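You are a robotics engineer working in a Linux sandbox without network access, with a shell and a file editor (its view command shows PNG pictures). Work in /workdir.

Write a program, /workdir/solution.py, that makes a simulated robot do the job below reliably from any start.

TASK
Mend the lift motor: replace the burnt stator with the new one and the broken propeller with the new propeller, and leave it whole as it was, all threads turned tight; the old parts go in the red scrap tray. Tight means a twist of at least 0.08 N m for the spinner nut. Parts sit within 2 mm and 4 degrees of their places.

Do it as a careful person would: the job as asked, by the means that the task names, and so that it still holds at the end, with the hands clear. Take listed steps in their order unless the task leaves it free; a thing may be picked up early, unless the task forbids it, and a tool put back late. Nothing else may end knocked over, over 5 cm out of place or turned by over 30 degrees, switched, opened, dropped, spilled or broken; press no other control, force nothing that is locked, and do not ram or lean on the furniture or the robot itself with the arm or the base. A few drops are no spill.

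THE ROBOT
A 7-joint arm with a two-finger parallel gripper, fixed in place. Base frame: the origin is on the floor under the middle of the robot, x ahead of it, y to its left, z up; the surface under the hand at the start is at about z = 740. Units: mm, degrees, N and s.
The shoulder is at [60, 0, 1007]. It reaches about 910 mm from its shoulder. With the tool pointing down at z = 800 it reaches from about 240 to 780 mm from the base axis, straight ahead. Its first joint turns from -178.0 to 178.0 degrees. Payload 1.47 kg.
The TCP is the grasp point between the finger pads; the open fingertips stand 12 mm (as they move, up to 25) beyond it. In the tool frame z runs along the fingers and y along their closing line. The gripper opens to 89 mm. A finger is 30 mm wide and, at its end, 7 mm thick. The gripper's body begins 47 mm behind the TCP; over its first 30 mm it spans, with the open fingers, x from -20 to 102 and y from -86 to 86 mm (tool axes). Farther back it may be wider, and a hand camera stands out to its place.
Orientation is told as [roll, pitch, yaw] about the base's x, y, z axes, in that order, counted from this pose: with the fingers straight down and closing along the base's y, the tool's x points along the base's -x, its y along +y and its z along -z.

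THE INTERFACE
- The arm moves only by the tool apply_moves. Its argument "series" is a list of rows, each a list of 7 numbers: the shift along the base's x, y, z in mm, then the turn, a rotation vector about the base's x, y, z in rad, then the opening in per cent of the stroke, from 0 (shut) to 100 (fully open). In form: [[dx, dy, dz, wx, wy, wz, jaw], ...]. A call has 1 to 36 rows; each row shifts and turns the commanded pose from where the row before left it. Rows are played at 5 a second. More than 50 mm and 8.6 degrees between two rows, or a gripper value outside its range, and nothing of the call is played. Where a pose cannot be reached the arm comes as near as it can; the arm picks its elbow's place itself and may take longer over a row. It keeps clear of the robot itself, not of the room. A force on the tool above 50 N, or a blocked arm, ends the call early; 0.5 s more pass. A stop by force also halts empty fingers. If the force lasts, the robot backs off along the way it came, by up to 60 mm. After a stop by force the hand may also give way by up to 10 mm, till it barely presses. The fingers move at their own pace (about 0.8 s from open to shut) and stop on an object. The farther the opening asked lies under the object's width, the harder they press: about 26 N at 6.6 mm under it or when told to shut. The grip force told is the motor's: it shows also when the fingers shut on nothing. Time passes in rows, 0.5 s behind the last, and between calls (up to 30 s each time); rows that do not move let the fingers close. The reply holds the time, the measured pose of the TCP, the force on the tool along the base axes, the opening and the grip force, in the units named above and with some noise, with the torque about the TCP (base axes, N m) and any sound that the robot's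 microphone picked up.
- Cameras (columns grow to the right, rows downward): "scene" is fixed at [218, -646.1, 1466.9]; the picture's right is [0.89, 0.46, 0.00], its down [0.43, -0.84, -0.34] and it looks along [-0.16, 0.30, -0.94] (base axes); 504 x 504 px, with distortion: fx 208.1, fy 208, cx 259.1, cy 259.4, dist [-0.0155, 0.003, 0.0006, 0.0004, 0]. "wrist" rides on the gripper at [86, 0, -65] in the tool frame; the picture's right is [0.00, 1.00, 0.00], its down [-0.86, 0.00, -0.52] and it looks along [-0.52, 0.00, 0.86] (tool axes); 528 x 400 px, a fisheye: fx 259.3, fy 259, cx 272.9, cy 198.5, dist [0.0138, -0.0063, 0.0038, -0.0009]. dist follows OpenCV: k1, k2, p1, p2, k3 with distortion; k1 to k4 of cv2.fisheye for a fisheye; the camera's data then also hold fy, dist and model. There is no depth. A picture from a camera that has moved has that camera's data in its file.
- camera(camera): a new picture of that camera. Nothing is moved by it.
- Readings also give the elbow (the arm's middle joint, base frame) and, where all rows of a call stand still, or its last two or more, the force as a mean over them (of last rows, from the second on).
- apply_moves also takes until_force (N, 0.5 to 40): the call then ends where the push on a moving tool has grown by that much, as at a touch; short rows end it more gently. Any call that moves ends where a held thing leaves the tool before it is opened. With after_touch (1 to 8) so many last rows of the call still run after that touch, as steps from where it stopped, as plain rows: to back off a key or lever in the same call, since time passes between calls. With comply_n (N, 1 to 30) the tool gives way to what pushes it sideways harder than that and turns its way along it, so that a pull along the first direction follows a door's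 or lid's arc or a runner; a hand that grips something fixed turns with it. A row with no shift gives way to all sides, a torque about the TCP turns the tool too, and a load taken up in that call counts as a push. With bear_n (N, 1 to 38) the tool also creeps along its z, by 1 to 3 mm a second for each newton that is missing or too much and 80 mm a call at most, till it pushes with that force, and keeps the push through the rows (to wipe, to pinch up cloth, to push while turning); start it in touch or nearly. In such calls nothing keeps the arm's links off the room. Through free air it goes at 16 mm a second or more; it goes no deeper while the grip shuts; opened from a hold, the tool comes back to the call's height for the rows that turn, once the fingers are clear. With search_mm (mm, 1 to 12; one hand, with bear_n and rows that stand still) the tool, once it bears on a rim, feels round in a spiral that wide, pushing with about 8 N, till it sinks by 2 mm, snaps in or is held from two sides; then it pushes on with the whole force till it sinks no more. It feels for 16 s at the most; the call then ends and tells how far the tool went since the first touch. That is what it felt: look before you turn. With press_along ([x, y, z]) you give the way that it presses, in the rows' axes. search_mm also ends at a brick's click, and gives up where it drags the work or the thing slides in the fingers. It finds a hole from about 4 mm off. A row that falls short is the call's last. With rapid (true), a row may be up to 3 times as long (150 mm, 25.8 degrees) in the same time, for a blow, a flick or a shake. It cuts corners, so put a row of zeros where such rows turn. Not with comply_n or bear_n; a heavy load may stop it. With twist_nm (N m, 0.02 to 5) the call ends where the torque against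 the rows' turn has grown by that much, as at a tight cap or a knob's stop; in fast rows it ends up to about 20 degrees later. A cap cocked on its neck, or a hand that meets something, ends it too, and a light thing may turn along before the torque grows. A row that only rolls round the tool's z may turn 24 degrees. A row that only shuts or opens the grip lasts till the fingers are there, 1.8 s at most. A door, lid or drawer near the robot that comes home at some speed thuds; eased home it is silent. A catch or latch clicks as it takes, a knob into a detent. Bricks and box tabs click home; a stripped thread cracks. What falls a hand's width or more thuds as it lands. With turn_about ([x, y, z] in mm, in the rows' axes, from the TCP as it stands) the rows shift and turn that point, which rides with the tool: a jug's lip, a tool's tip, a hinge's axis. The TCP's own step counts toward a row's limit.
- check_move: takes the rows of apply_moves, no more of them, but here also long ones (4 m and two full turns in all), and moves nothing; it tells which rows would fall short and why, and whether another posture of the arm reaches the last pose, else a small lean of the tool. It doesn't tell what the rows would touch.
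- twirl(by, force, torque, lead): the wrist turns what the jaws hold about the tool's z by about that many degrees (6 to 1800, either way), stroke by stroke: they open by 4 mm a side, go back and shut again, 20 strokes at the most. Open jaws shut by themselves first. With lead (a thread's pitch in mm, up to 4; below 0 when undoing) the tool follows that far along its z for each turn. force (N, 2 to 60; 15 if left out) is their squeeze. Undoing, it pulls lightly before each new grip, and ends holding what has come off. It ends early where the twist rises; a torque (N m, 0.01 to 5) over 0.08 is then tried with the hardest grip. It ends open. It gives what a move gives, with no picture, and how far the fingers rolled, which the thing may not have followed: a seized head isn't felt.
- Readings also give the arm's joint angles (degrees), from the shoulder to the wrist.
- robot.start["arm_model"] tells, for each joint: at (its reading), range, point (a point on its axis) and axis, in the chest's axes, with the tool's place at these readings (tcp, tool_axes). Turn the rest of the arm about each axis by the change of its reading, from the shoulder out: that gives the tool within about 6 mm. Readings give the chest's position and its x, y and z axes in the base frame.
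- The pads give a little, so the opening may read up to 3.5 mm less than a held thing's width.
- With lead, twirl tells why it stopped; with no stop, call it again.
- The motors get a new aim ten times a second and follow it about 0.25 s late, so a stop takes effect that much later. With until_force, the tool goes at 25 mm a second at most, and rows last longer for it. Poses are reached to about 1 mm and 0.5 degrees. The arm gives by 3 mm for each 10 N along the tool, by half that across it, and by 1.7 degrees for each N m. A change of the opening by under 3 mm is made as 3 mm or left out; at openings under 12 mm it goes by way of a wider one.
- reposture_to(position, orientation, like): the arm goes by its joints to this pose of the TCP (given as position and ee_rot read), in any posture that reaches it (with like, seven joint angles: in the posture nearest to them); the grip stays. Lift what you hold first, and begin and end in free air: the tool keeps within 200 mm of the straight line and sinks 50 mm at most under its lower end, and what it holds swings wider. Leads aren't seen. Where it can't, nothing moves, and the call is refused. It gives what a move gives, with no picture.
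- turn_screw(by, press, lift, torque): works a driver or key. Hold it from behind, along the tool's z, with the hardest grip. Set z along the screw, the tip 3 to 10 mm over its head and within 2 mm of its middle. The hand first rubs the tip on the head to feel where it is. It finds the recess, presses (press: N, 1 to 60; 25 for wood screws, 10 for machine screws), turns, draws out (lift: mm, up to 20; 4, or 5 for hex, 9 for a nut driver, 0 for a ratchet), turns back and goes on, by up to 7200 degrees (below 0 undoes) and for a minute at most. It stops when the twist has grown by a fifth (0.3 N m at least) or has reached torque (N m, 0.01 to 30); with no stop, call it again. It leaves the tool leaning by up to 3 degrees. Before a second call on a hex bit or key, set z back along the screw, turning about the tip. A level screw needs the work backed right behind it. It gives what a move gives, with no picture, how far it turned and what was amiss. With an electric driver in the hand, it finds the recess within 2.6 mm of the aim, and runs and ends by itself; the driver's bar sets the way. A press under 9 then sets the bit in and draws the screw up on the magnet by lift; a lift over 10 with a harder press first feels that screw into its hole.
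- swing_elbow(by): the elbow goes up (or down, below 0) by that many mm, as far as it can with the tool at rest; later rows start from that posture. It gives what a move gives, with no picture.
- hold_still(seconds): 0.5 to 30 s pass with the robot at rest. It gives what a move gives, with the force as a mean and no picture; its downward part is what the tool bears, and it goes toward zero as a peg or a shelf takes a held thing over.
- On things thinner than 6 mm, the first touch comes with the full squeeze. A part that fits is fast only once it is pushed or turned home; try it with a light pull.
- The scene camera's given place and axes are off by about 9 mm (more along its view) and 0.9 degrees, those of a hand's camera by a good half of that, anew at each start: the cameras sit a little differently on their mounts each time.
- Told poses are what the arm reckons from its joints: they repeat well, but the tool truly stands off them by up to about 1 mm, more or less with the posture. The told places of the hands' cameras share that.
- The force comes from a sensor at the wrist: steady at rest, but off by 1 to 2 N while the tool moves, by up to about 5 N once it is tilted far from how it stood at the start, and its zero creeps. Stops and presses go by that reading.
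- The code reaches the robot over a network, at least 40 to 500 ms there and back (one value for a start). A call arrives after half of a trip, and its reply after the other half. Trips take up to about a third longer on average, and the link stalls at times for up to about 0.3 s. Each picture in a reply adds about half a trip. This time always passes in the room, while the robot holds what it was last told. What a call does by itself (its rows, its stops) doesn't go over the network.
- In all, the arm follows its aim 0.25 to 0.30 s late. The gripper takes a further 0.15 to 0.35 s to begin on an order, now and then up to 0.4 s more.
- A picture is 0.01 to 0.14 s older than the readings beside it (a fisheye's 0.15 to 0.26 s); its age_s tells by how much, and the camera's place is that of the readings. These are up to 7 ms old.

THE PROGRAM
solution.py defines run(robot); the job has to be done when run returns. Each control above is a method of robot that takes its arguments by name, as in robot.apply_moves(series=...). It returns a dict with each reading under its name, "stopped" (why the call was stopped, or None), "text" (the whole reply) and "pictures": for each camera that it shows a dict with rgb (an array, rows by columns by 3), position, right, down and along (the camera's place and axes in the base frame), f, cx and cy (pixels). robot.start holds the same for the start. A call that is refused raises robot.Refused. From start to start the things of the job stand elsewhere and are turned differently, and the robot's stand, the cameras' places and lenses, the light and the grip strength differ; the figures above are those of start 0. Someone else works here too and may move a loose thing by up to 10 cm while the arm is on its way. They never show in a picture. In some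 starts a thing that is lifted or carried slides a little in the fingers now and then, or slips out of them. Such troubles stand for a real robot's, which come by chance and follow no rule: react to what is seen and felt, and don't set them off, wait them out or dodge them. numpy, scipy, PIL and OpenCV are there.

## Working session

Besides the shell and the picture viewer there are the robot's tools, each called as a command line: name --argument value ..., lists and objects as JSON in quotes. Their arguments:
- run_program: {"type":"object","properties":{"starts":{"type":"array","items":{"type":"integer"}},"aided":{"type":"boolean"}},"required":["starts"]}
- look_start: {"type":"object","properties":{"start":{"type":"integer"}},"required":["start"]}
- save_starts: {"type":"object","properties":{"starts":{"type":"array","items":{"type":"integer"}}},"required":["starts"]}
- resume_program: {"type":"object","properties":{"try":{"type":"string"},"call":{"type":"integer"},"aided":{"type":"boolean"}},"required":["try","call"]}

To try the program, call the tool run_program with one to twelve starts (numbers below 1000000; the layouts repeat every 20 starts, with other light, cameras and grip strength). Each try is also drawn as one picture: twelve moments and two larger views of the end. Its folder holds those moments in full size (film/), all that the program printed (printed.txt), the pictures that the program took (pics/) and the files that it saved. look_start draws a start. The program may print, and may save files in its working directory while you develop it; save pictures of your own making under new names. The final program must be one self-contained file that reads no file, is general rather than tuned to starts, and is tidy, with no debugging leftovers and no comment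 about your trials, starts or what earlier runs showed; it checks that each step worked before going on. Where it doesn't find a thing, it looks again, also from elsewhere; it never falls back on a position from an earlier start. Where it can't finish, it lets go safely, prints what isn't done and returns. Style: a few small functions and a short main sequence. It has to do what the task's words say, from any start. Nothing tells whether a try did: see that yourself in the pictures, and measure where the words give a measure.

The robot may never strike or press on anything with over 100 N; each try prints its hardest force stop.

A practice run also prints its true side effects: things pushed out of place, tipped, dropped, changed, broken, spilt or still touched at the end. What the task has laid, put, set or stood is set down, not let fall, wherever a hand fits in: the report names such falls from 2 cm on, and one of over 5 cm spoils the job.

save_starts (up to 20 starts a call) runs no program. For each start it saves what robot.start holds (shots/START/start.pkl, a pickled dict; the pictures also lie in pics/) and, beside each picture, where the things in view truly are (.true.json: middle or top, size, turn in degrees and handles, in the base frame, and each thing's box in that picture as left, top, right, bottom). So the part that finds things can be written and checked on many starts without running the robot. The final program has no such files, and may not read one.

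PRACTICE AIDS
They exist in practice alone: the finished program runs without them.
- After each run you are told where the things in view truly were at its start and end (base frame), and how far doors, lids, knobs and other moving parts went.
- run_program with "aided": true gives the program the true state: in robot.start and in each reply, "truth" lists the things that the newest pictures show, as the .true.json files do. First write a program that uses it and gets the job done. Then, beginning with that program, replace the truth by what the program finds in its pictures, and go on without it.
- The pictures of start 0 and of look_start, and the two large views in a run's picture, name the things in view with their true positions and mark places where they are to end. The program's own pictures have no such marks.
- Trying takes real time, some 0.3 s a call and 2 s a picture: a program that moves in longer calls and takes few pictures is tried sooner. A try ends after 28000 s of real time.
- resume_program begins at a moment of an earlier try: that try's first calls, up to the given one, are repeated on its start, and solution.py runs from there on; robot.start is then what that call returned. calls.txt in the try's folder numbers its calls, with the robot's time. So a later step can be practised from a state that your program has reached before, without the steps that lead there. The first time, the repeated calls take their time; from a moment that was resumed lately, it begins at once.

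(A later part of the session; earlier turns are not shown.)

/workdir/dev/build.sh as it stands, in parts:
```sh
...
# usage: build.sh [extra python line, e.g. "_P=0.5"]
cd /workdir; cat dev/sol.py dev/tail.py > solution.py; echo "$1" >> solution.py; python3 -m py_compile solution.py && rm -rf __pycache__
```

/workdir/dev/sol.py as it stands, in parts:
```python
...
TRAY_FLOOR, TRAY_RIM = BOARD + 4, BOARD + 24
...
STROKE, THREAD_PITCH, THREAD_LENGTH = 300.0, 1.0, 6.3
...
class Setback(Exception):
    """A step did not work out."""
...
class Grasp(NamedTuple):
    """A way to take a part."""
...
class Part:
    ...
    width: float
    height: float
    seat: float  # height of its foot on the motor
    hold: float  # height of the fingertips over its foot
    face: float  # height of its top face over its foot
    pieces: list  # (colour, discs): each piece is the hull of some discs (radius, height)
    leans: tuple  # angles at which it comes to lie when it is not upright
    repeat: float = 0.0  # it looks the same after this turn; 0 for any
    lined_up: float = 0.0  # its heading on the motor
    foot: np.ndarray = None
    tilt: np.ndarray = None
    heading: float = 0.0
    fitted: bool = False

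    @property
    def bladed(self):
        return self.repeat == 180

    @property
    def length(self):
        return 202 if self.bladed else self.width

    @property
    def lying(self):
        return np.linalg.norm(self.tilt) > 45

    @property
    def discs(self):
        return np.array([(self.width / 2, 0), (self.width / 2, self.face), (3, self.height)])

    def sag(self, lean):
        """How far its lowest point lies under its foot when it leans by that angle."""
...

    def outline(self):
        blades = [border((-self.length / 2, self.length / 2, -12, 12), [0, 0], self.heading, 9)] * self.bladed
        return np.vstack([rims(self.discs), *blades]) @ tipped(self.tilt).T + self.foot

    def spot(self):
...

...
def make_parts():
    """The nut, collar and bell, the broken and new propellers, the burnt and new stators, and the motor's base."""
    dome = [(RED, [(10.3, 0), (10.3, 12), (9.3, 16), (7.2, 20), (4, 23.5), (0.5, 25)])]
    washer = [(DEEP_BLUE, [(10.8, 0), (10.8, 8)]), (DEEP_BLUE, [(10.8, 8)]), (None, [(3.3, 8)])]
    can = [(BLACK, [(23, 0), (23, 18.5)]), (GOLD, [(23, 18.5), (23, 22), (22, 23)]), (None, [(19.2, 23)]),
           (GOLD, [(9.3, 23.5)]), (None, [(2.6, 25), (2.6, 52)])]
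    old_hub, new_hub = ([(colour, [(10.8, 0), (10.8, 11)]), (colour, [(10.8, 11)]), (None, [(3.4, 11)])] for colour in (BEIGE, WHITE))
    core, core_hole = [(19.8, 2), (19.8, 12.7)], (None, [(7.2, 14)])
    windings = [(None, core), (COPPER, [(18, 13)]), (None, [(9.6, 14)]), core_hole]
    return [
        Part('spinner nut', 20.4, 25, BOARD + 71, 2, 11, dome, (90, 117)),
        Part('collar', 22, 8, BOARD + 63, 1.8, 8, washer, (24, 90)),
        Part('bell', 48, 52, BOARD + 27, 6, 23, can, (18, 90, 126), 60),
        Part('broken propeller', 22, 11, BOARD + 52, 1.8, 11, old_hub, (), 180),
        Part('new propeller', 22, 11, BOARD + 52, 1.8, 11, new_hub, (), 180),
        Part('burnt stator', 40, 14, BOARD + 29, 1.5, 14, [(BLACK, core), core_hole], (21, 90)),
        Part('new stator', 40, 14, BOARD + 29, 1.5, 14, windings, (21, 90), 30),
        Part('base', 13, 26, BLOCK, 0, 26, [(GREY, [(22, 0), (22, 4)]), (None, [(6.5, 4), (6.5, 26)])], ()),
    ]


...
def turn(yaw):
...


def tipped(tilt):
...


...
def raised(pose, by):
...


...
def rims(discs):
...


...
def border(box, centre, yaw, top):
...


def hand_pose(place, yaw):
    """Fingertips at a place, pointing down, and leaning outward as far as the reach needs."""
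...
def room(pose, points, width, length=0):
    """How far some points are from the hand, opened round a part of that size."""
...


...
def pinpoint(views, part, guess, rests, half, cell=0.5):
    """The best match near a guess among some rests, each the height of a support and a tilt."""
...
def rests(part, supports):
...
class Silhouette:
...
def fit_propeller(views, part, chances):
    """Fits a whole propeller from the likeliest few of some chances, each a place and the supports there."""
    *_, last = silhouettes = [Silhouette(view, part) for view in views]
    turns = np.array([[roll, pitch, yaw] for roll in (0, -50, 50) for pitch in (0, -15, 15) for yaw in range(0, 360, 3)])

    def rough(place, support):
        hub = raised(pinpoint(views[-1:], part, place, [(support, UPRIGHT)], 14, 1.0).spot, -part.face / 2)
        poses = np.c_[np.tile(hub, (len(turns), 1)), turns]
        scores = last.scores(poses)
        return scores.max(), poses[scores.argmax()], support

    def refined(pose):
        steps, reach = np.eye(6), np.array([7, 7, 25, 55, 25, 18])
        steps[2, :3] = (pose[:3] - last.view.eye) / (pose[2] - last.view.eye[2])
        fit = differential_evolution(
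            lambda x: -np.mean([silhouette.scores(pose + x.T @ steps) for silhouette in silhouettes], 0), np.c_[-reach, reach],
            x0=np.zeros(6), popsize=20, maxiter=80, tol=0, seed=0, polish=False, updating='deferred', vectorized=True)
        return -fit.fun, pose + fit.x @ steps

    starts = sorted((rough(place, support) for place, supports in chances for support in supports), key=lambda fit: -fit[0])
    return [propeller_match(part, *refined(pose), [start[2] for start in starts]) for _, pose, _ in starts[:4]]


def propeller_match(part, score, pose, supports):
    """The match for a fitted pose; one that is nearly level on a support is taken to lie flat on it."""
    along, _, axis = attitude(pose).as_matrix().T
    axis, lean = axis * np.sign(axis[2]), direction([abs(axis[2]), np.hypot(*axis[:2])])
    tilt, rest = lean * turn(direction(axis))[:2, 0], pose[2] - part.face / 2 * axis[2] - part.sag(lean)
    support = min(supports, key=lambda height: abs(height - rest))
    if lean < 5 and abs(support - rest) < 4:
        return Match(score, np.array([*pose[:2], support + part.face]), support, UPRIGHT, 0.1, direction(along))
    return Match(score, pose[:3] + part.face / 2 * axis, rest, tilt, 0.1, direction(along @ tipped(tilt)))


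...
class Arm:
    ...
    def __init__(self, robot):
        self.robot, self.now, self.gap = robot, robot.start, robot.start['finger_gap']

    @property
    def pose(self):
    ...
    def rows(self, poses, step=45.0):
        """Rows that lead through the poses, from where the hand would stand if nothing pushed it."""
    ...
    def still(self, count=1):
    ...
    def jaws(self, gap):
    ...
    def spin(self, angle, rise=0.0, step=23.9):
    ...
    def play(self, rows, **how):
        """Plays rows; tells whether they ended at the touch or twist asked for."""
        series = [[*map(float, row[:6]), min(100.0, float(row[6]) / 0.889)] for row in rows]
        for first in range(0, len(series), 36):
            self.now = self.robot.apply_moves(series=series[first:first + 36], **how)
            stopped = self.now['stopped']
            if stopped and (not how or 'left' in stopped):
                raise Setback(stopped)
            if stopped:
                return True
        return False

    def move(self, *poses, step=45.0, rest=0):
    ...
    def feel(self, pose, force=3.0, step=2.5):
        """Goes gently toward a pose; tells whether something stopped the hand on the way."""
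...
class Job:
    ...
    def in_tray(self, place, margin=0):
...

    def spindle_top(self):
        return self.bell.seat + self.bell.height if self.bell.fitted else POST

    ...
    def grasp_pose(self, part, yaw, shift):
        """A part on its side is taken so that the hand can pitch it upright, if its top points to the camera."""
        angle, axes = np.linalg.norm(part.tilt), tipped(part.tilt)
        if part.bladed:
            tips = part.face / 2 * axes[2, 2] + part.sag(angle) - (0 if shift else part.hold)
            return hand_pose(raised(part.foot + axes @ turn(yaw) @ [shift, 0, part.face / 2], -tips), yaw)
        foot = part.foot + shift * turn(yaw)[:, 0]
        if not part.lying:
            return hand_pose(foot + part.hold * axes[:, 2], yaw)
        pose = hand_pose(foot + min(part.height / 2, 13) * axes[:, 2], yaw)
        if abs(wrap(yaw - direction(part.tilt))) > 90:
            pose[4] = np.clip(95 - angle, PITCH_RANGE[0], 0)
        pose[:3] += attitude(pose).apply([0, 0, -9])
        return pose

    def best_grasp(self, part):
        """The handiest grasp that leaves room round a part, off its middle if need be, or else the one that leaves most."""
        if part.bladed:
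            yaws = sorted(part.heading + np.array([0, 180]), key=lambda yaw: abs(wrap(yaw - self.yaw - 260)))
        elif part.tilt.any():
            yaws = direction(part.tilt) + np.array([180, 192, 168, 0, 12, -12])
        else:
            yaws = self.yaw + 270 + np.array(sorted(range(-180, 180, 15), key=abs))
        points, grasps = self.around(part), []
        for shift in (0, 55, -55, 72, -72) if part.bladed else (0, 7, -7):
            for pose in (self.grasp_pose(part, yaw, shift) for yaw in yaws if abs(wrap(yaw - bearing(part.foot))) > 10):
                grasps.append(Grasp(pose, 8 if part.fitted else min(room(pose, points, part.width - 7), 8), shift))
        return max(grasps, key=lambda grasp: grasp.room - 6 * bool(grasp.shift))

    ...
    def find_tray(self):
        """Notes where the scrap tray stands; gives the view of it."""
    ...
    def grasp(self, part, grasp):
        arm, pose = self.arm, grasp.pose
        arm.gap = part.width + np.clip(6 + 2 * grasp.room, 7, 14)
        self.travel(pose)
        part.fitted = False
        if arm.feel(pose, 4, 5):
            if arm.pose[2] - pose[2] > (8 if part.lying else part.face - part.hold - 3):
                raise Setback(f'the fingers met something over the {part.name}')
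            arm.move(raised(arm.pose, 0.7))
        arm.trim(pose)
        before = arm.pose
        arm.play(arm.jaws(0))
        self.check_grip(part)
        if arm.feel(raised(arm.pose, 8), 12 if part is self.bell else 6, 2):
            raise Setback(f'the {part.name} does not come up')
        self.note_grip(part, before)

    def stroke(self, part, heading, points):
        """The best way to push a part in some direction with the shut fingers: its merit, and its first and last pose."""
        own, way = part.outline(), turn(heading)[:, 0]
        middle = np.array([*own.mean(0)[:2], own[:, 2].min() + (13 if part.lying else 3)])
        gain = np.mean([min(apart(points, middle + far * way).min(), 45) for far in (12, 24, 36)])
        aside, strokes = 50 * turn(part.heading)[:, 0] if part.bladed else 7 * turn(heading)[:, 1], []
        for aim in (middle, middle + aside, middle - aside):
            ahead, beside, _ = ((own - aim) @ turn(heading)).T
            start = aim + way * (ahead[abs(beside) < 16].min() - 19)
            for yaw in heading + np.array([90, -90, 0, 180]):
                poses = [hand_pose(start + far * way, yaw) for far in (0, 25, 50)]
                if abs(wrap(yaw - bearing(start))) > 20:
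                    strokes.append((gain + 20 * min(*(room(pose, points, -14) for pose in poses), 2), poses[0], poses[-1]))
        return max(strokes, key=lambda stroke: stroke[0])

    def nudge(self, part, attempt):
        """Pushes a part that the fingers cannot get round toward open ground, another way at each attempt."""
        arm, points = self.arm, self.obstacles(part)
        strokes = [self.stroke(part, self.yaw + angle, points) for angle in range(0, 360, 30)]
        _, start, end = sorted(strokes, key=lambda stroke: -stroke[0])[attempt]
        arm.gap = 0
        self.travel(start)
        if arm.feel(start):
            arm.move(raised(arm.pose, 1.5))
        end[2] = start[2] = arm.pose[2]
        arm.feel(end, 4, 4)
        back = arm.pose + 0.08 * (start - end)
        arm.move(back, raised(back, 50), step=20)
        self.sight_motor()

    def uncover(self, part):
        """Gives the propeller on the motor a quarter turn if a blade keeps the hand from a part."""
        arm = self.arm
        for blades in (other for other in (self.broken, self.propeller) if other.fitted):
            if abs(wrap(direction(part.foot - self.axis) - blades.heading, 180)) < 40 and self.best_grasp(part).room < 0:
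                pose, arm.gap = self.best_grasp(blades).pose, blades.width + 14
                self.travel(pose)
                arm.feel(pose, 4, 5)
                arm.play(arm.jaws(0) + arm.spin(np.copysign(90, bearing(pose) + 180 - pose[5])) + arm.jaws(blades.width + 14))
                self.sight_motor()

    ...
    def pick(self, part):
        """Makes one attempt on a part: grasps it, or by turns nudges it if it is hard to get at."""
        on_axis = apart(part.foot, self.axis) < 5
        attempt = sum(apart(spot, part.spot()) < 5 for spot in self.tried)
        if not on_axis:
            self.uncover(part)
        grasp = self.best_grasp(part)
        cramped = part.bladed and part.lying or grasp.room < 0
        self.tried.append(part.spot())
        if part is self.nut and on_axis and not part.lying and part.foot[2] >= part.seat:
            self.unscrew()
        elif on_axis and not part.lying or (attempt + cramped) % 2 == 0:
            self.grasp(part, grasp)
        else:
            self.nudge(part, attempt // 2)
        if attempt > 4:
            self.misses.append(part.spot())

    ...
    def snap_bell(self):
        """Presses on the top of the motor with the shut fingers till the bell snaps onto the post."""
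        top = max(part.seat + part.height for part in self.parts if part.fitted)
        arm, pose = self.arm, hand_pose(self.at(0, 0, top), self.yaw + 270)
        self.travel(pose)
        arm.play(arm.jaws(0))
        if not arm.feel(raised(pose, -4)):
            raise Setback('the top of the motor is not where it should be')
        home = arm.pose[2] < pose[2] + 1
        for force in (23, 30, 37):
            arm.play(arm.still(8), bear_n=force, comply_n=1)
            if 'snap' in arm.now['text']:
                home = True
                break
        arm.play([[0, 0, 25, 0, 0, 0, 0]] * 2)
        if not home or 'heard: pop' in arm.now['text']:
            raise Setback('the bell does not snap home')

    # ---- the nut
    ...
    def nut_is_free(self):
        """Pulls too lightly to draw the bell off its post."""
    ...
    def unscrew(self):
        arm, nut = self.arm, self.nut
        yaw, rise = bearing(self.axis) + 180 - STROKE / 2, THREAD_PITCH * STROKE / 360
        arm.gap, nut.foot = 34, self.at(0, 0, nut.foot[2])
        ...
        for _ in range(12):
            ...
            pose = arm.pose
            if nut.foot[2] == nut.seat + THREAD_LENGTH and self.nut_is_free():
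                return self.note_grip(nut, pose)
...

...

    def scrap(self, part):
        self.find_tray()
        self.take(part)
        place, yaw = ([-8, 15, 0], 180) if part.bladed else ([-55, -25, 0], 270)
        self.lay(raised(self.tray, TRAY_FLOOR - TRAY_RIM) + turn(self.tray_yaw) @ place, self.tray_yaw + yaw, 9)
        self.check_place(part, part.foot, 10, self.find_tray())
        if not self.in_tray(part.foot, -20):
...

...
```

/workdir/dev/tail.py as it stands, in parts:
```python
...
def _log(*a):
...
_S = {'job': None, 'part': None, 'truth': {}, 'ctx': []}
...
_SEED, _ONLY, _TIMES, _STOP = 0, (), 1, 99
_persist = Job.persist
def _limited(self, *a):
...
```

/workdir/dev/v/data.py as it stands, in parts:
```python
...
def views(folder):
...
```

```bash
cd /workdir && python3 - <<'E'
s = open('dev/sol.py').read()
def rep(a, b, n=1):
    global s
    assert s.count(a) == n, (a, s.count(a))
    s = s.replace(a, b)
# true outline of the blades
rep("""    lined_up: float = 0.0  # its heading on the motor
""", """    blades: tuple = ()  # their lengths behind the hub and ahead of it
    lined_up: float = 0.0  # its heading on the motor
""")
rep("""    @property
    def bladed(self):
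        return self.repeat == 180

    @property
    def length(self):
        return 202 if self.bladed else self.width
""", """    @property
    def length(self):
        return 2 * max(self.blades, default=self.width / 2)
""")
rep("""        blades = [border((-self.length / 2, self.length / 2, -12, 12), [0, 0], self.heading, 9)] * self.bladed
""", """        blades = [border((-self.blades[0], self.blades[1], -12, 12), [0, 0], self.heading, 9)] if self.blades else []
""")
s = s.replace(".bladed", ".blades")
rep("old_hub, (), 180)", "old_hub, (90,), 180, (68, 101))")
rep("new_hub, (), 180)", "new_hub, (90,), 180, (101, 101))")
rep("(TRAY_RIM - 8, part.blades and self.in_tray(place, 50))", "(TRAY_RIM - 8, part.blades and self.in_tray(place, 50))")
# rough starts for a propeller on its edge
a, b = s.index("    turns = np.array([[roll, pitch, yaw]"), s.index("    def refined(pose):")
s = s[:a] + """
    def rough(place, hub_rests, rolls):
        hub = pinpoint(views[-1:], part, place, hub_rests, 14, 1.0)
        middle = hub.spot - part.face / 2 * tipped(hub.tilt)[:, 2]
        poses = np.array([[*middle, roll, pitch, yaw] for roll in rolls for pitch in (0, -15, 15) for yaw in range(0, 360, 3)])
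        scores = last.scores(poses)
        return scores.max(), poses[scores.argmax()]

""" + s[b:]
a, b = s.index("    starts = sorted((rough("), s.index("def propeller_match(")
s = s[:a] + """    heights, guesses = {support for _, supports in chances for support in supports}, []
    for some, rolls, count in ((slice(1), (0, -45, 45), 3), (slice(1, None), (-82, 82), 2)):
        starts = [rough(place, rests(part, [support])[some], rolls) for place, supports in chances for support in supports]
        guesses += sorted(starts, key=lambda start: -start[0])[:count]
    return [propeller_match(part, *refined(pose), heights) for _, pose in guesses]


""" + s[b:]
# blade grasps only off the ground
rep("(0 if shift else part.hold)", "(-4 if shift else part.hold)")
rep("""                grasps.append(Grasp(pose, 8 if part.fitted else min(room(pose, points, part.width - 7), 8), shift))
""", """                if not (part.blades and shift and pose[2] < TRAY_FLOOR):
                    grasps.append(Grasp(pose, 8 if part.fitted else min(room(pose, points, part.width - 7), 8), shift))
""")
rep("if arm.pose[2] - pose[2] > (8 if part.lying else part.face - part.hold - 3):", "if arm.pose[2] - pose[2] > (8 if part.lying else 2 if abs(grasp.shift) > 20 else part.face - part.hold - 3):")
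rep("cramped = part.blades and part.lying or grasp.room < 0", "cramped = bool(part.blades) and part.lying or grasp.room < -3")
rep("""        elif on_axis and not part.lying or (attempt + cramped) % 2 == 0:""", """        elif on_axis and not part.lying or self.is_scrapped(part) or (attempt + cramped) % 2 == 0:""")
rep("""    def spindle_top(self):""", """    def is_scrapped(self, part):
        return part in (self.broken, self.burnt) and self.in_tray(part.outline()).all()

    def spindle_top(self):""")
rep("""    def scrap(self, part):
        self.find_tray()
""", """    def scrap(self, part):
        \"\"\"Lays a part in the tray. One that has fallen in is laid down anew, if the fingers can get at it.\"\"\"
        self.find_tray()
        if len(self.tried) > 2 and self.is_scrapped(part):
            return self.tried.clear()
""")
rep("""        aside, strokes = 50 * turn(part.heading)[:, 0] if part.blades else 7 * turn(heading)[:, 1], []
        for aim in (middle, middle + aside, middle - aside):
""", """        aside, strokes = 55 * turn(part.heading)[:, 0] if part.blades else 7 * turn(heading)[:, 1], []
        for aim in middle + np.outer([0, 1, -1, 1.4], aside):
""")
rep("middle = np.array([*own.mean(0)[:2], own[:, 2].min() + (13 if part.lying else 3)])", "middle = np.array([*rims(part.discs).mean(0) @ tipped(part.tilt)[:2].T + part.foot[:2], part.foot[2] - part.sag(np.linalg.norm(part.tilt))])\n        middle[2] += 13 if part.lying else 3")
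rep("""        arm.move(back, raised(back, 50), step=20)
""", """        arm.move(back, raised(back, 50), step=20)
        if self.in_tray(part.foot, part.length):
            self.find_tray()
""")
# the bell's pop
rep("""        self.robot, self.now, self.gap = robot, robot.start, robot.start['finger_gap']
""", """        self.robot, self.now, self.gap = robot, robot.start, robot.start['finger_gap']
        self.popped = False  # the bell was last heard to come off its post
""")
rep("""            stopped = self.now['stopped']
""", """            stopped, text = self.now['stopped'], self.now['text']
            self.popped = 'heard: pop' in text or self.popped and 'heard: snap' not in text
""")
rep("""        home = arm.pose[2] < pose[2] + 1
        for force in (23, 30, 37):
            arm.play(arm.still(8), bear_n=force, comply_n=1)
            if 'snap' in arm.now['text']:
                home = True
                break
        arm.play([[0, 0, 25, 0, 0, 0, 0]] * 2)
        if not home or 'heard: pop' in arm.now['text']:
            raise Setback('the bell does not snap home')
""", """        for force in (23, 30, 37):
            arm.play(arm.still(8), bear_n=force, comply_n=1)
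            if not arm.popped:
                break
        arm.play([[0, 0, 25, 0, 0, 0, 0]] * 2)
        if arm.popped:
            raise Setback('the bell does not snap home')
""")
rep("""        arm = self.arm
        arm.play(arm.jaws(30) + arm.spin(yaw - arm.pose[5]))
""", """        arm = self.arm
        arm.play(arm.jaws(30) + arm.spin(yaw - arm.pose[5]))
        if arm.popped:
            self.snap_bell()
            raise Setback('the bell came loose under the spinner nut')
""")
rep("if nut.foot[2] == nut.seat + THREAD_LENGTH and self.nut_is_free():", "if nut.foot[2] == nut.seat + THREAD_LENGTH and self.nut_is_free() and not arm.popped:")
open('dev/sol.py', 'w').write(s)
E
grep -n "def snap_bell" -A 18 dev/sol.py; grep -h -B1 -A3 "> snap_bell" runs/028_start1/log.txt | head -8 | cut -c1-150; for f in runs/02[1-8]*/log.txt; do a=$(grep -c "> snap_bell" $f); [ $a -gt 0 ] && echo -n "$a:$(grep -c 'heard: snap' $f) "; done
```

```text
996:    def snap_bell(self):
997-        """Presses on the top of the motor with the shut fingers till the bell snaps onto the post."""
998-        top = max(part.seat + part.height for part in self.parts if part.fitted)
999-        arm, pose = self.arm, hand_pose(self.at(0, 0, top), self.yaw + 270)
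1000-        self.travel(pose)
1001-        arm.play(arm.jaws(0))
1002-        if not arm.feel(raised(pose, -4)):
1003-            raise Setback('the top of the motor is not where it should be')
1004-        for force in (23, 30, 37):
1005-            arm.play(arm.still(8), bear_n=force, comply_n=1)
1006-            if not arm.popped:
1007-                break
1008-        arm.play([[0, 0, 25, 0, 0, 0, 0]] * 2)
1009-        if arm.popped:
1010-            raise Setback('the bell does not snap home')
1011-
1012-    # ---- the nut
1013-
1014-    def regrip_nut(self, yaw):
  = pinpoint bell 0.66 [ 472.1 -365.9  799. ] on 776 tilt [0. 0.] off 0.6
> snap_bell
  437 t1087 app 3 [ 471.6 -365.9  874.4] [  -0.1    0.1 -135.3] F [-0.3  0.1  0.4] Tz 0.03 gap 61.9 j 21 -10 -80 
  438 t1088 app 1 [ 471.7 -365.9  874.6] [  -0.1    0.  -135.3] F [-0.4  0.2  0.4] Tz 0.03 gap 0.0 j 21 -10 -80 
  439 t1091 app 11 until=3.0 [ 472.  -366.5  853.7] [  -0.1    0.  -135.2] F [-0.7  0.5  0.7] Tz 0.04 gap 0.0 j 20 -10 -79 row 11: the force on the to
1:1 1:1 1:1 1:1 1:1 1:1 1:1 4:1 8:1 1:1 8:1 1:1 1:1 1:1 1:1 1:1 1:1 1:1 1:1 1:1 1:1 
```

```bash
cd /workdir && python3 - <<'E'
s = open('dev/sol.py').read()
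def rep(a, b, n=1):
    global s
    assert s.count(a) == n, (a, s.count(a))
    s = s.replace(a, b)
rep("""        for force in (23, 30, 37):
            arm.play(arm.still(8), bear_n=force, comply_n=1)
            if not arm.popped:
                break
""", """        home, arm.popped = arm.pose[2] < pose[2] + 1, True
        for force in (23, 30, 37):
            if arm.popped:
                arm.play(arm.still(8), bear_n=force, comply_n=1)
        arm.popped = arm.popped and not home
""")
rep("""        own, way = part.outline(), turn(heading)[:, 0]
        middle = np.array([*rims(part.discs).mean(0) @ tipped(part.tilt)[:2].T + part.foot[:2], part.foot[2] - part.sag(np.linalg.norm(part.tilt))])
        middle[2] += 13 if part.lying else 3
""", """        own, way = part.outline(), turn(heading)[:, 0]
        middle = (part.foot + part.spot()) / 2
        middle[2] = part.foot[2] - part.sag(np.linalg.norm(part.tilt)) + (13 if part.lying else 3)
""")
open('dev/sol.py', 'w').write(s)
t = open('dev/tail.py').read()
t = t.replace("_persist = Job.persist", """_POP = ()
_regrip = Job.regrip_nut
def _popping(self, yaw):
    _regrip(self, yaw)
    _S['grips'] = _S.get('grips', 0) + 1
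    if _S['grips'] in _POP:
        _log('INJECT pop'); a = self.arm
        a.feel(raised(a.pose, 8), 14, 2); a.play(a.jaws(30)); a.play(a.rows([hand_pose(raised(self.nut.foot, 3), yaw)]) + a.jaws(0))
Job.regrip_nut = _popping
_persist = Job.persist""")
open('dev/tail.py', 'w').write(t)
E
cd dev/v; python3 pf12.py; cd /workdir; python3 dev/v/t_grasp.py | tail -8; python3 dev/v/t_nudge.py
```

```text
('026_start10', 'broken propeller') 82 [ 337. -654.  760.] 153 19 | best 0.49 roll 109 got 0.47 off 5 | best 0.51 roll 101 got 0.46 off 7 
('028_start1', 'broken propeller') 82 [ 430. -444.  761.] 20 2 | best 0.51 roll 84 got 0.50 off 9 | best 0.56 roll 83 got 0.48 off 6 
('028_start10', 'new propeller') 82 [ 554. -484.  761.] 1 1 | best 0.51 roll -83 got 0.52 off 7 | best 0.51 roll 100 got 0.51 off 7 
('028_start10', 'new propeller') 82 [ 554. -493.  761.] 6 3 | best 0.51 roll -85 got 0.53 off 7 | best 0.52 roll 99 got 0.52 off 6 
('028_start10', 'new propeller') 82 [ 526. -536.  761.] 5 3 | best 0.57 roll 86 got 0.58 off 5 | best 0.58 roll 85 got 0.60 off 6 
('028_start4', 'broken propeller') 82 [ 621. -118.  761.] 28 4 | best 0.46 roll 84 got 0.46 off 6 | best 0.67 roll 83 got 0.67 off 6 
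('028_start8', 'broken propeller') 108 [ 459. -542.  760.] 1 1 | best 0.69 roll -66 got 0.69 off 6 | best 0.55 roll -70 got 0.55 off 5 
('028_start8', 'broken propeller') 100 [ 459. -531.  761.] 37 7 | best 0.64 roll 81 got 0.65 off 6 | best 0.42 roll 81 got 0.42 off 5 
broken propeller [ -0. -77.] head 354 room -12.0 shift 0 yaw 174 z 750.8 0.0s
broken propeller [  1. -38.] head 392 room 8.0 shift 72 yaw 32 z 781.2 0.0s
spinner nut [-56. -48.] head 46 room 4.6 shift -7 yaw 0 z 751.0 0.0s
broken propeller [  5. -95.] head 225 room 4.9 shift 0 yaw 45 z 750.8 0.0s
broken propeller [-112.  -35.] head 58 room -7.5 shift 0 yaw -122 z 741.8 0.0s
broken propeller [ 32. -80.] head 47 room -2.8 shift 0 yaw -133 z 750.8 0.0s
broken propeller [ 26. -66.] head 374 room -13.9 shift 0 yaw -166 z 750.8 0.0s
broken propeller [ 29. -50.] head 56 room 8.0 shift 72 yaw 56 z 775.5 0.0sTraceback (most recent call last):
  File "/workdir/dev/v/t_nudge.py", line 12, in <module>
    print(p.name, j.on_board(p.spot())[:2], 'head', round(head - j.yaw), f'room {room(j.best_grasp(p), j.around(p), p.width):.1f} {time.time() - t0:.1f}s', *[f'| {s[0]:.0f} {j.on_board(s[1][:3])[:2]}>{j.on_board(s[2][:3])[:2]}' for s in S[:3]])
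                                                                                 ~~~~^^^^^^^^^^^^^^^^^^^^^^^^^^^^^^^^^^^^^^^
  File "/workdir/dev/sol.py", line 217, in room
    x, y, z = attitude(pose).inv().apply(points - pose[:3]).T
              ~~~~~~~~^^^^^^
  File "/workdir/dev/sol.py", line 163, in attitude
    return Rot.from_euler('xyz', pose[3:], degrees=True)
           ~~~~~~~~~~~~~~^^^^^^^^^^^^^^^^^^^^^^^^^^^^^^^
  File "scipy/spatial/transform/_rotation.pyx", line 1428, in scipy.spatial.transform._rotation.Rotation.from_euler
  File "scipy/spatial/transform/_rotation.pyx", line 541, in scipy.spatial.transform._rotation._format_angles
ValueError: Expected `angles` to be at most 2-dimensional with width equal to number of axes specified, got (0,) for shape
```

```bash
cd /workdir && sed -i 's/(13 if part.lying else 3)/(13 if part.lying else 1.5)/; s/return match.score > 0.4 if part.blades else min(match.score, last.score) > 0.35/return match.score > 0.35 and (last.score > 0.35 or bool(part.blades))/' dev/sol.py && sed -i 's/{room(j.best_grasp(p), j.around(p), p.width):.1f}/{j.best_grasp(p).room:.1f}/; s/(.026_start2., 53,/("027_start19", 70, 0, [389.7, -588.2, 749], [0, 0], 0), ("027_start1", 500, 3, [417.3, -420.2, 749], [0, 0], 308.5), ("028_start19", 100, 3, [353.2, -653.6, 749], [0, 0], -46.2), ("028_start1", 100, 3, [434.5, -434.5, 749], [0, 0], -26.4), ("026_start2", 53,/' dev/v/t_nudge.py && python3 dev/v/t_nudge.py
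```

```text
collar [-63. -13.] head 45 room 4.7 0.1s | 61 [-70. -43.]>[-70.   7.] | 61 [-70.  17.]>[-70. -33.] | 1 [-84.  10.]>[-59. -34.]
spinner nut [-72. -14.] head 45 room -8.9 0.1s | 63 [-72. -47.]>[-72.   3.] | 63 [-72.  16.]>[-72. -34.] | 58 [-86.  17.]>[-61. -27.]
spinner nut [ -1. -66.] head 45 room -15.1 0.1s | -182 [ 28. -75.]>[-22. -75.] | -193 [ 19. -89.]>[-24. -64.] | -240 [-30. -57.]>[ 14. -82.]
broken propeller [ -0. -77.] head 354 room -12.0 0.1s | 75 [-73. -39.]>[-48. -82.] | 75 [ 74. -50.]>[ 49. -93.] | 75 [ 76. -53.]>[  76. -103.]
broken propeller [  19. -138.] head -1 room -12.7 0.1s | 53 [ -68. -137.]>[ -18. -137.] | 53 [ 140. -138.]>[  90. -138.] | 45 [  78. -104.]>[  35. -129.]
broken propeller [ 22. -75.] head 19 room -9.0 0.1s | 78 [ 78. -21.]>[103. -64.] | 75 [ 74. -20.]>[ 74. -70.] | 74 [102.  -9.]>[ 77. -53.]
spinner nut [-56. -48.] head 46 room 4.6 0.1s | 62 [-49. -78.]>[-74. -35.] | 17 [-76. -26.]>[-51. -69.] | -23 [-35. -71.]>[-79. -46.]
broken propeller [  5. -95.] head 225 room 4.9 0.1s | 82 [-29. -99.]>[ 21. -99.] | 79 [-15. -86.]>[  29. -111.] | 79 [ 65. -67.]>[ 21. -92.]
broken propeller [-112.  -35.] head 58 room -7.5 0.1s | 76 [-114.  -97.]>[-157.  -72.] | 68 [-52.  70.]>[-77.  26.] | 67 [-123. -112.]>[-148.  -69.]
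broken propeller [ 32. -80.] head 47 room -2.8 0.1s | 80 [67.  8.]>[ 92. -36.] | 79 [70. 13.]>[ 70. -37.] | 78 [ -34. -103.]>[   9. -128.]
broken propeller [ 26. -66.] head 374 room -13.9 0.1s | 73 [ 80. -18.]>[ 80. -68.] | 66 [104.  -9.]>[ 79. -53.] | 65 [-59. -62.]>[-15. -87.]
broken propeller [ 29. -50.] head 56 room 8.0 0.1s | 58 [61. 59.]>[61.  9.] | 55 [41. 31.]>[ 66. -13.] | 52 [-37. -94.]>[ 13. -94.]
```

```bash
cd /workdir; ls; ls dev; wc -l dev/sol.py; cat dev/build.sh; cat dev/tail.py
```

```text
dev
pics
runs
shots
solution.py
start0
view
base.py
build.sh
e1.py
e10.py
e11.py
e12.py
e13.py
e14.py
e2.py
e3.py
e4.py
e5.py
e6.py
e7.py
e8.py
e9.py
lg.sh
overview.py
sheet.py
sol.py
sol_v1.py
sol_v2.py
sol_v3.py
sol_v4.py
tail.py
v
1168 dev/sol.py
#!/bin/bash
# usage: build.sh [extra python line, e.g. "_P=0.5"]
cd /workdir; cat dev/sol.py dev/tail.py > solution.py; echo "$1" >> solution.py; python3 -m py_compile solution.py && rm -rf __pycache__


# ---- development logging
import time as _time, traceback as _tb, pickle as _pickle
_run = run
_LOG = open('log.txt', 'w')
def _log(*a):
    print(*a, file=_LOG, flush=True)
np.set_printoptions(precision=1, suppress=True, linewidth=220)
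_S = {'job': None, 'part': None, 'truth': {}, 'ctx': []}
_TN = {'spinner nut': 'spinner nut', 'collar': 'propeller collar', 'bell': 'motor bell'}
def _true(part):
    t = _S['truth'].get(_TN.get(part.name, part.name)) if part else None
    return f"TRUE {t['centre']} foot {t['foot_top_z'][0]} yaw {t['yaw']} tilt {t['tilt']}" if t else ''
_P = 0.0
def _inject(spy, kw):
    j = _S['job']
    if not _P or not j or not j.held or 'travel' not in _S['ctx'] or 'recover' in _S['ctx'] or len(kw['series']) < 6: return False
    if 'rng' not in _S: _S['rng'], _S['done'] = np.random.default_rng(int(spy.start['pictures']['wrist']['rgb'].sum()) + _SEED), []
    key = (_S['ctx'][0], j.held.name)
    if _S['done'].count(key) >= _TIMES: return False
    _S['done'].append(key)
    if _S['rng'].random() > _P * (1 if not _ONLY else j.held.name in _ONLY): return False
    rows = kw['series']; k = int(_S['rng'].integers(0, len(rows) - 2)); wide = (j.held.width + 9) / 0.889
    kw['series'] = rows[:k] + [r[:6] + [wide] for r in rows[k:k + 4]] + [[0, 0, 0, 0, 0, 0, wide]] + [[0, 0, 0, 0, 0, 0, 0]]
    kw['series'] = kw['series'][:36]
    _log('INJECT', j.held.name, k, 'of', len(rows))
    return True
_SEED, _ONLY, _TIMES, _STOP = 0, (), 1, 99
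_POP = ()
_regrip = Job.regrip_nut
def _popping(self, yaw):
    _regrip(self, yaw)
    _S['grips'] = _S.get('grips', 0) + 1
    if _S['grips'] in _POP:
        _log('INJECT pop'); a = self.arm
        a.feel(raised(a.pose, 8), 14, 2); a.play(a.jaws(30)); a.play(a.rows([hand_pose(raised(self.nut.foot, 3), yaw)]) + a.jaws(0))
Job.regrip_nut = _popping
_persist = Job.persist
def _limited(self, *a):
    _S['steps'] = _S.get('steps', 0) + 1
    return _S['steps'] > _STOP or _persist(self, *a)
Job.persist = _limited
class _Spy:
    def __init__(self, robot):
        self._r, self.start, self.Refused, self.n = robot, robot.start, robot.Refused, 0
    def __getattr__(self, name):
        f = getattr(self._r, name)
        def call(**kw):
            drop = name == 'apply_moves' and _inject(self, kw)
            try:
                r = f(**kw)
            except Exception as e:
                _log('   REFUSED', name, str(e)[:300]); raise
            self.n += 1
            if drop: r = dict(r, stopped='stopped by injection: the held thing left the tool')
            how = {k: v for k, v in kw.items() if k in ('until_force', 'bear_n', 'search_mm', 'twist_nm')}
            heard = [l for l in r['text'].splitlines() if 'heard' in l or 'short' in l]
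            if name == 'camera':
                _S['truth'] = {t['name']: t for t in r.get('truth') or []}
                j = _S['job']
                _log(f'  {self.n} camera', _true(_S['part']))
                ok, png = cv2.imencode('.png', r['pictures']['wrist']['rgb'][:, :, ::-1])
                open(f'v{self.n:03d}.png', 'wb').write(png.tobytes())
                with open('views.pkl', 'ab') as o:
                    _pickle.dump(dict(n=self.n, pic=dict(r['pictures']['wrist'], rgb=None), truth=_S['truth'], mount=j.mount.copy(), gain=j.gain.copy(), ctx=list(_S['ctx']), part=_S['part'] and _S['part'].name, axis=j.axis, yaw=j.yaw), o)
            else:
                F = r.get('mean force', r['contact_force'])
                _log(f'  {self.n} t{r["time_s"]:.0f}', name[:3], len(kw.get('series', [])), *[f'{k[:5]}={v}' for k, v in how.items()], np.array(r['position']), np.array(r['ee_rot']), 'F', np.array(F), 'Tz', r['ft_torque'][2], 'gap', r['finger_gap'], 'j', *[round(r['joint angles'][k]) for k in (2, 4, 6)], (r['stopped'] or '').split(';')[0][11:60], *[h[:160] for h in heard])
            return r
        return call
def _trace(owner, name, show=lambda *a: '', head=True):
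    f = owner[name] if isinstance(owner, dict) else getattr(owner, name)
    def g(*a, **k):
        parts = [x for x in a if isinstance(x, Part)]
        if isinstance(a[0], Job): _S['job'] = a[0]
        if parts: _S['part'] = parts[0]
        if head: _log('>', name, *[p.name for p in parts])
        _S['ctx'].append(name)
        try: r = f(*a, **k)
        finally: _S['ctx'].pop()
        s = show(r, *a)
        if s != '': _log('  =', name, *[p.name for p in parts], s)
        return r
    if isinstance(owner, dict): owner[name] = g
    else: setattr(owner, name, g)
_m = lambda m: f'{m.score:.2f} {m.spot} on {m.support:.0f} tilt {m.tilt}'
for _n in ('put_aside', 'scrap', 'fit', 'screw_on', 'nudge', 'uncover', 'snap_bell', 'recover', 'survey', 'grasp', 'lay', 'insert', 'start_nut', 'tighten', 'unscrew'):
    _trace(Job, _n)
_trace(Job, 'find_motor', lambda r, j: f'{j.axis} {j.yaw} mount {j.mount[:3]} {np.degrees(j.mount[3:])} gain {j.gain * 100} blade {j.propeller.lined_up}')
_trace(Job, 'locate', lambda r, j, p: f'{p.foot} mid {p.foot + tipped(p.tilt)[:, 2] * p.height / 2} tilt {p.tilt} head {p.heading:.1f} {_true(p)}')
_trace(Job, 'search', lambda r, j, p, *a: f'{r} {p.foot} {p.tilt}', False)
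_trace(Job, 'present', lambda r, j, p, *a: f'foot {j.held_foot()} head {j.grip.turn + j.arm.pose[5]:.1f} want {p.lined_up:.1f} {_true(p)}', False)
_trace(Job, 'check_place', head=False)
_trace(Job, 'pick', head=False)
_trace(Job, 'best_grasp', lambda r, j, p: f'uv {j.on_board(p.spot())[:2]} room {r.room:.1f} shift {r.shift} yaw {wrap(r.pose[5] - j.yaw):.0f} z {r.pose[2]:.1f}' if _S['ctx'][-1] == 'pick' and not p.fitted else '', False)
_trace(globals(), 'fit_propeller', lambda r, *a: ' '.join(f'[{m.score:.2f} {m.doubt:.2f} {m.spot}]' for m in r[:3]), False)
_trace(Job, 'untwist', head=False)
_trace(Job, 'sight_motor', lambda r, j: f'{j.axis}', False)
_trace(Job, 'travel', head=False)
_trace(Job, 'measure', lambda r, j, p: '' if r else 'FAILED', False)
_trace(globals(), 'settle', lambda r, *a: _m(r), False)
_trace(globals(), 'pinpoint', lambda r, v, p, g, *a: f'{_m(r)} off {apart(r.spot, g):.1f}' if _S['ctx'][-1] in ('measure', 'check_place', 'sight_motor') or _S['ctx'][-1] == 'search' and r.score > 0.3 else '', False)
_trace(globals(), 'find_patches', lambda r, *a: f'{r[0]:.2f} {r[1]} {r[2]}', False)
_print = print
def print(*a, **k):
    if 'file' in k: return _print(*a, **k)
    if 'injection' not in str(a): _print(str(a[-1])[:70])
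    _log('PRINT', *a)
def run(robot):
    try:
        _run(_Spy(robot))
    except Exception:
        _log(_tb.format_exc()); raise
```

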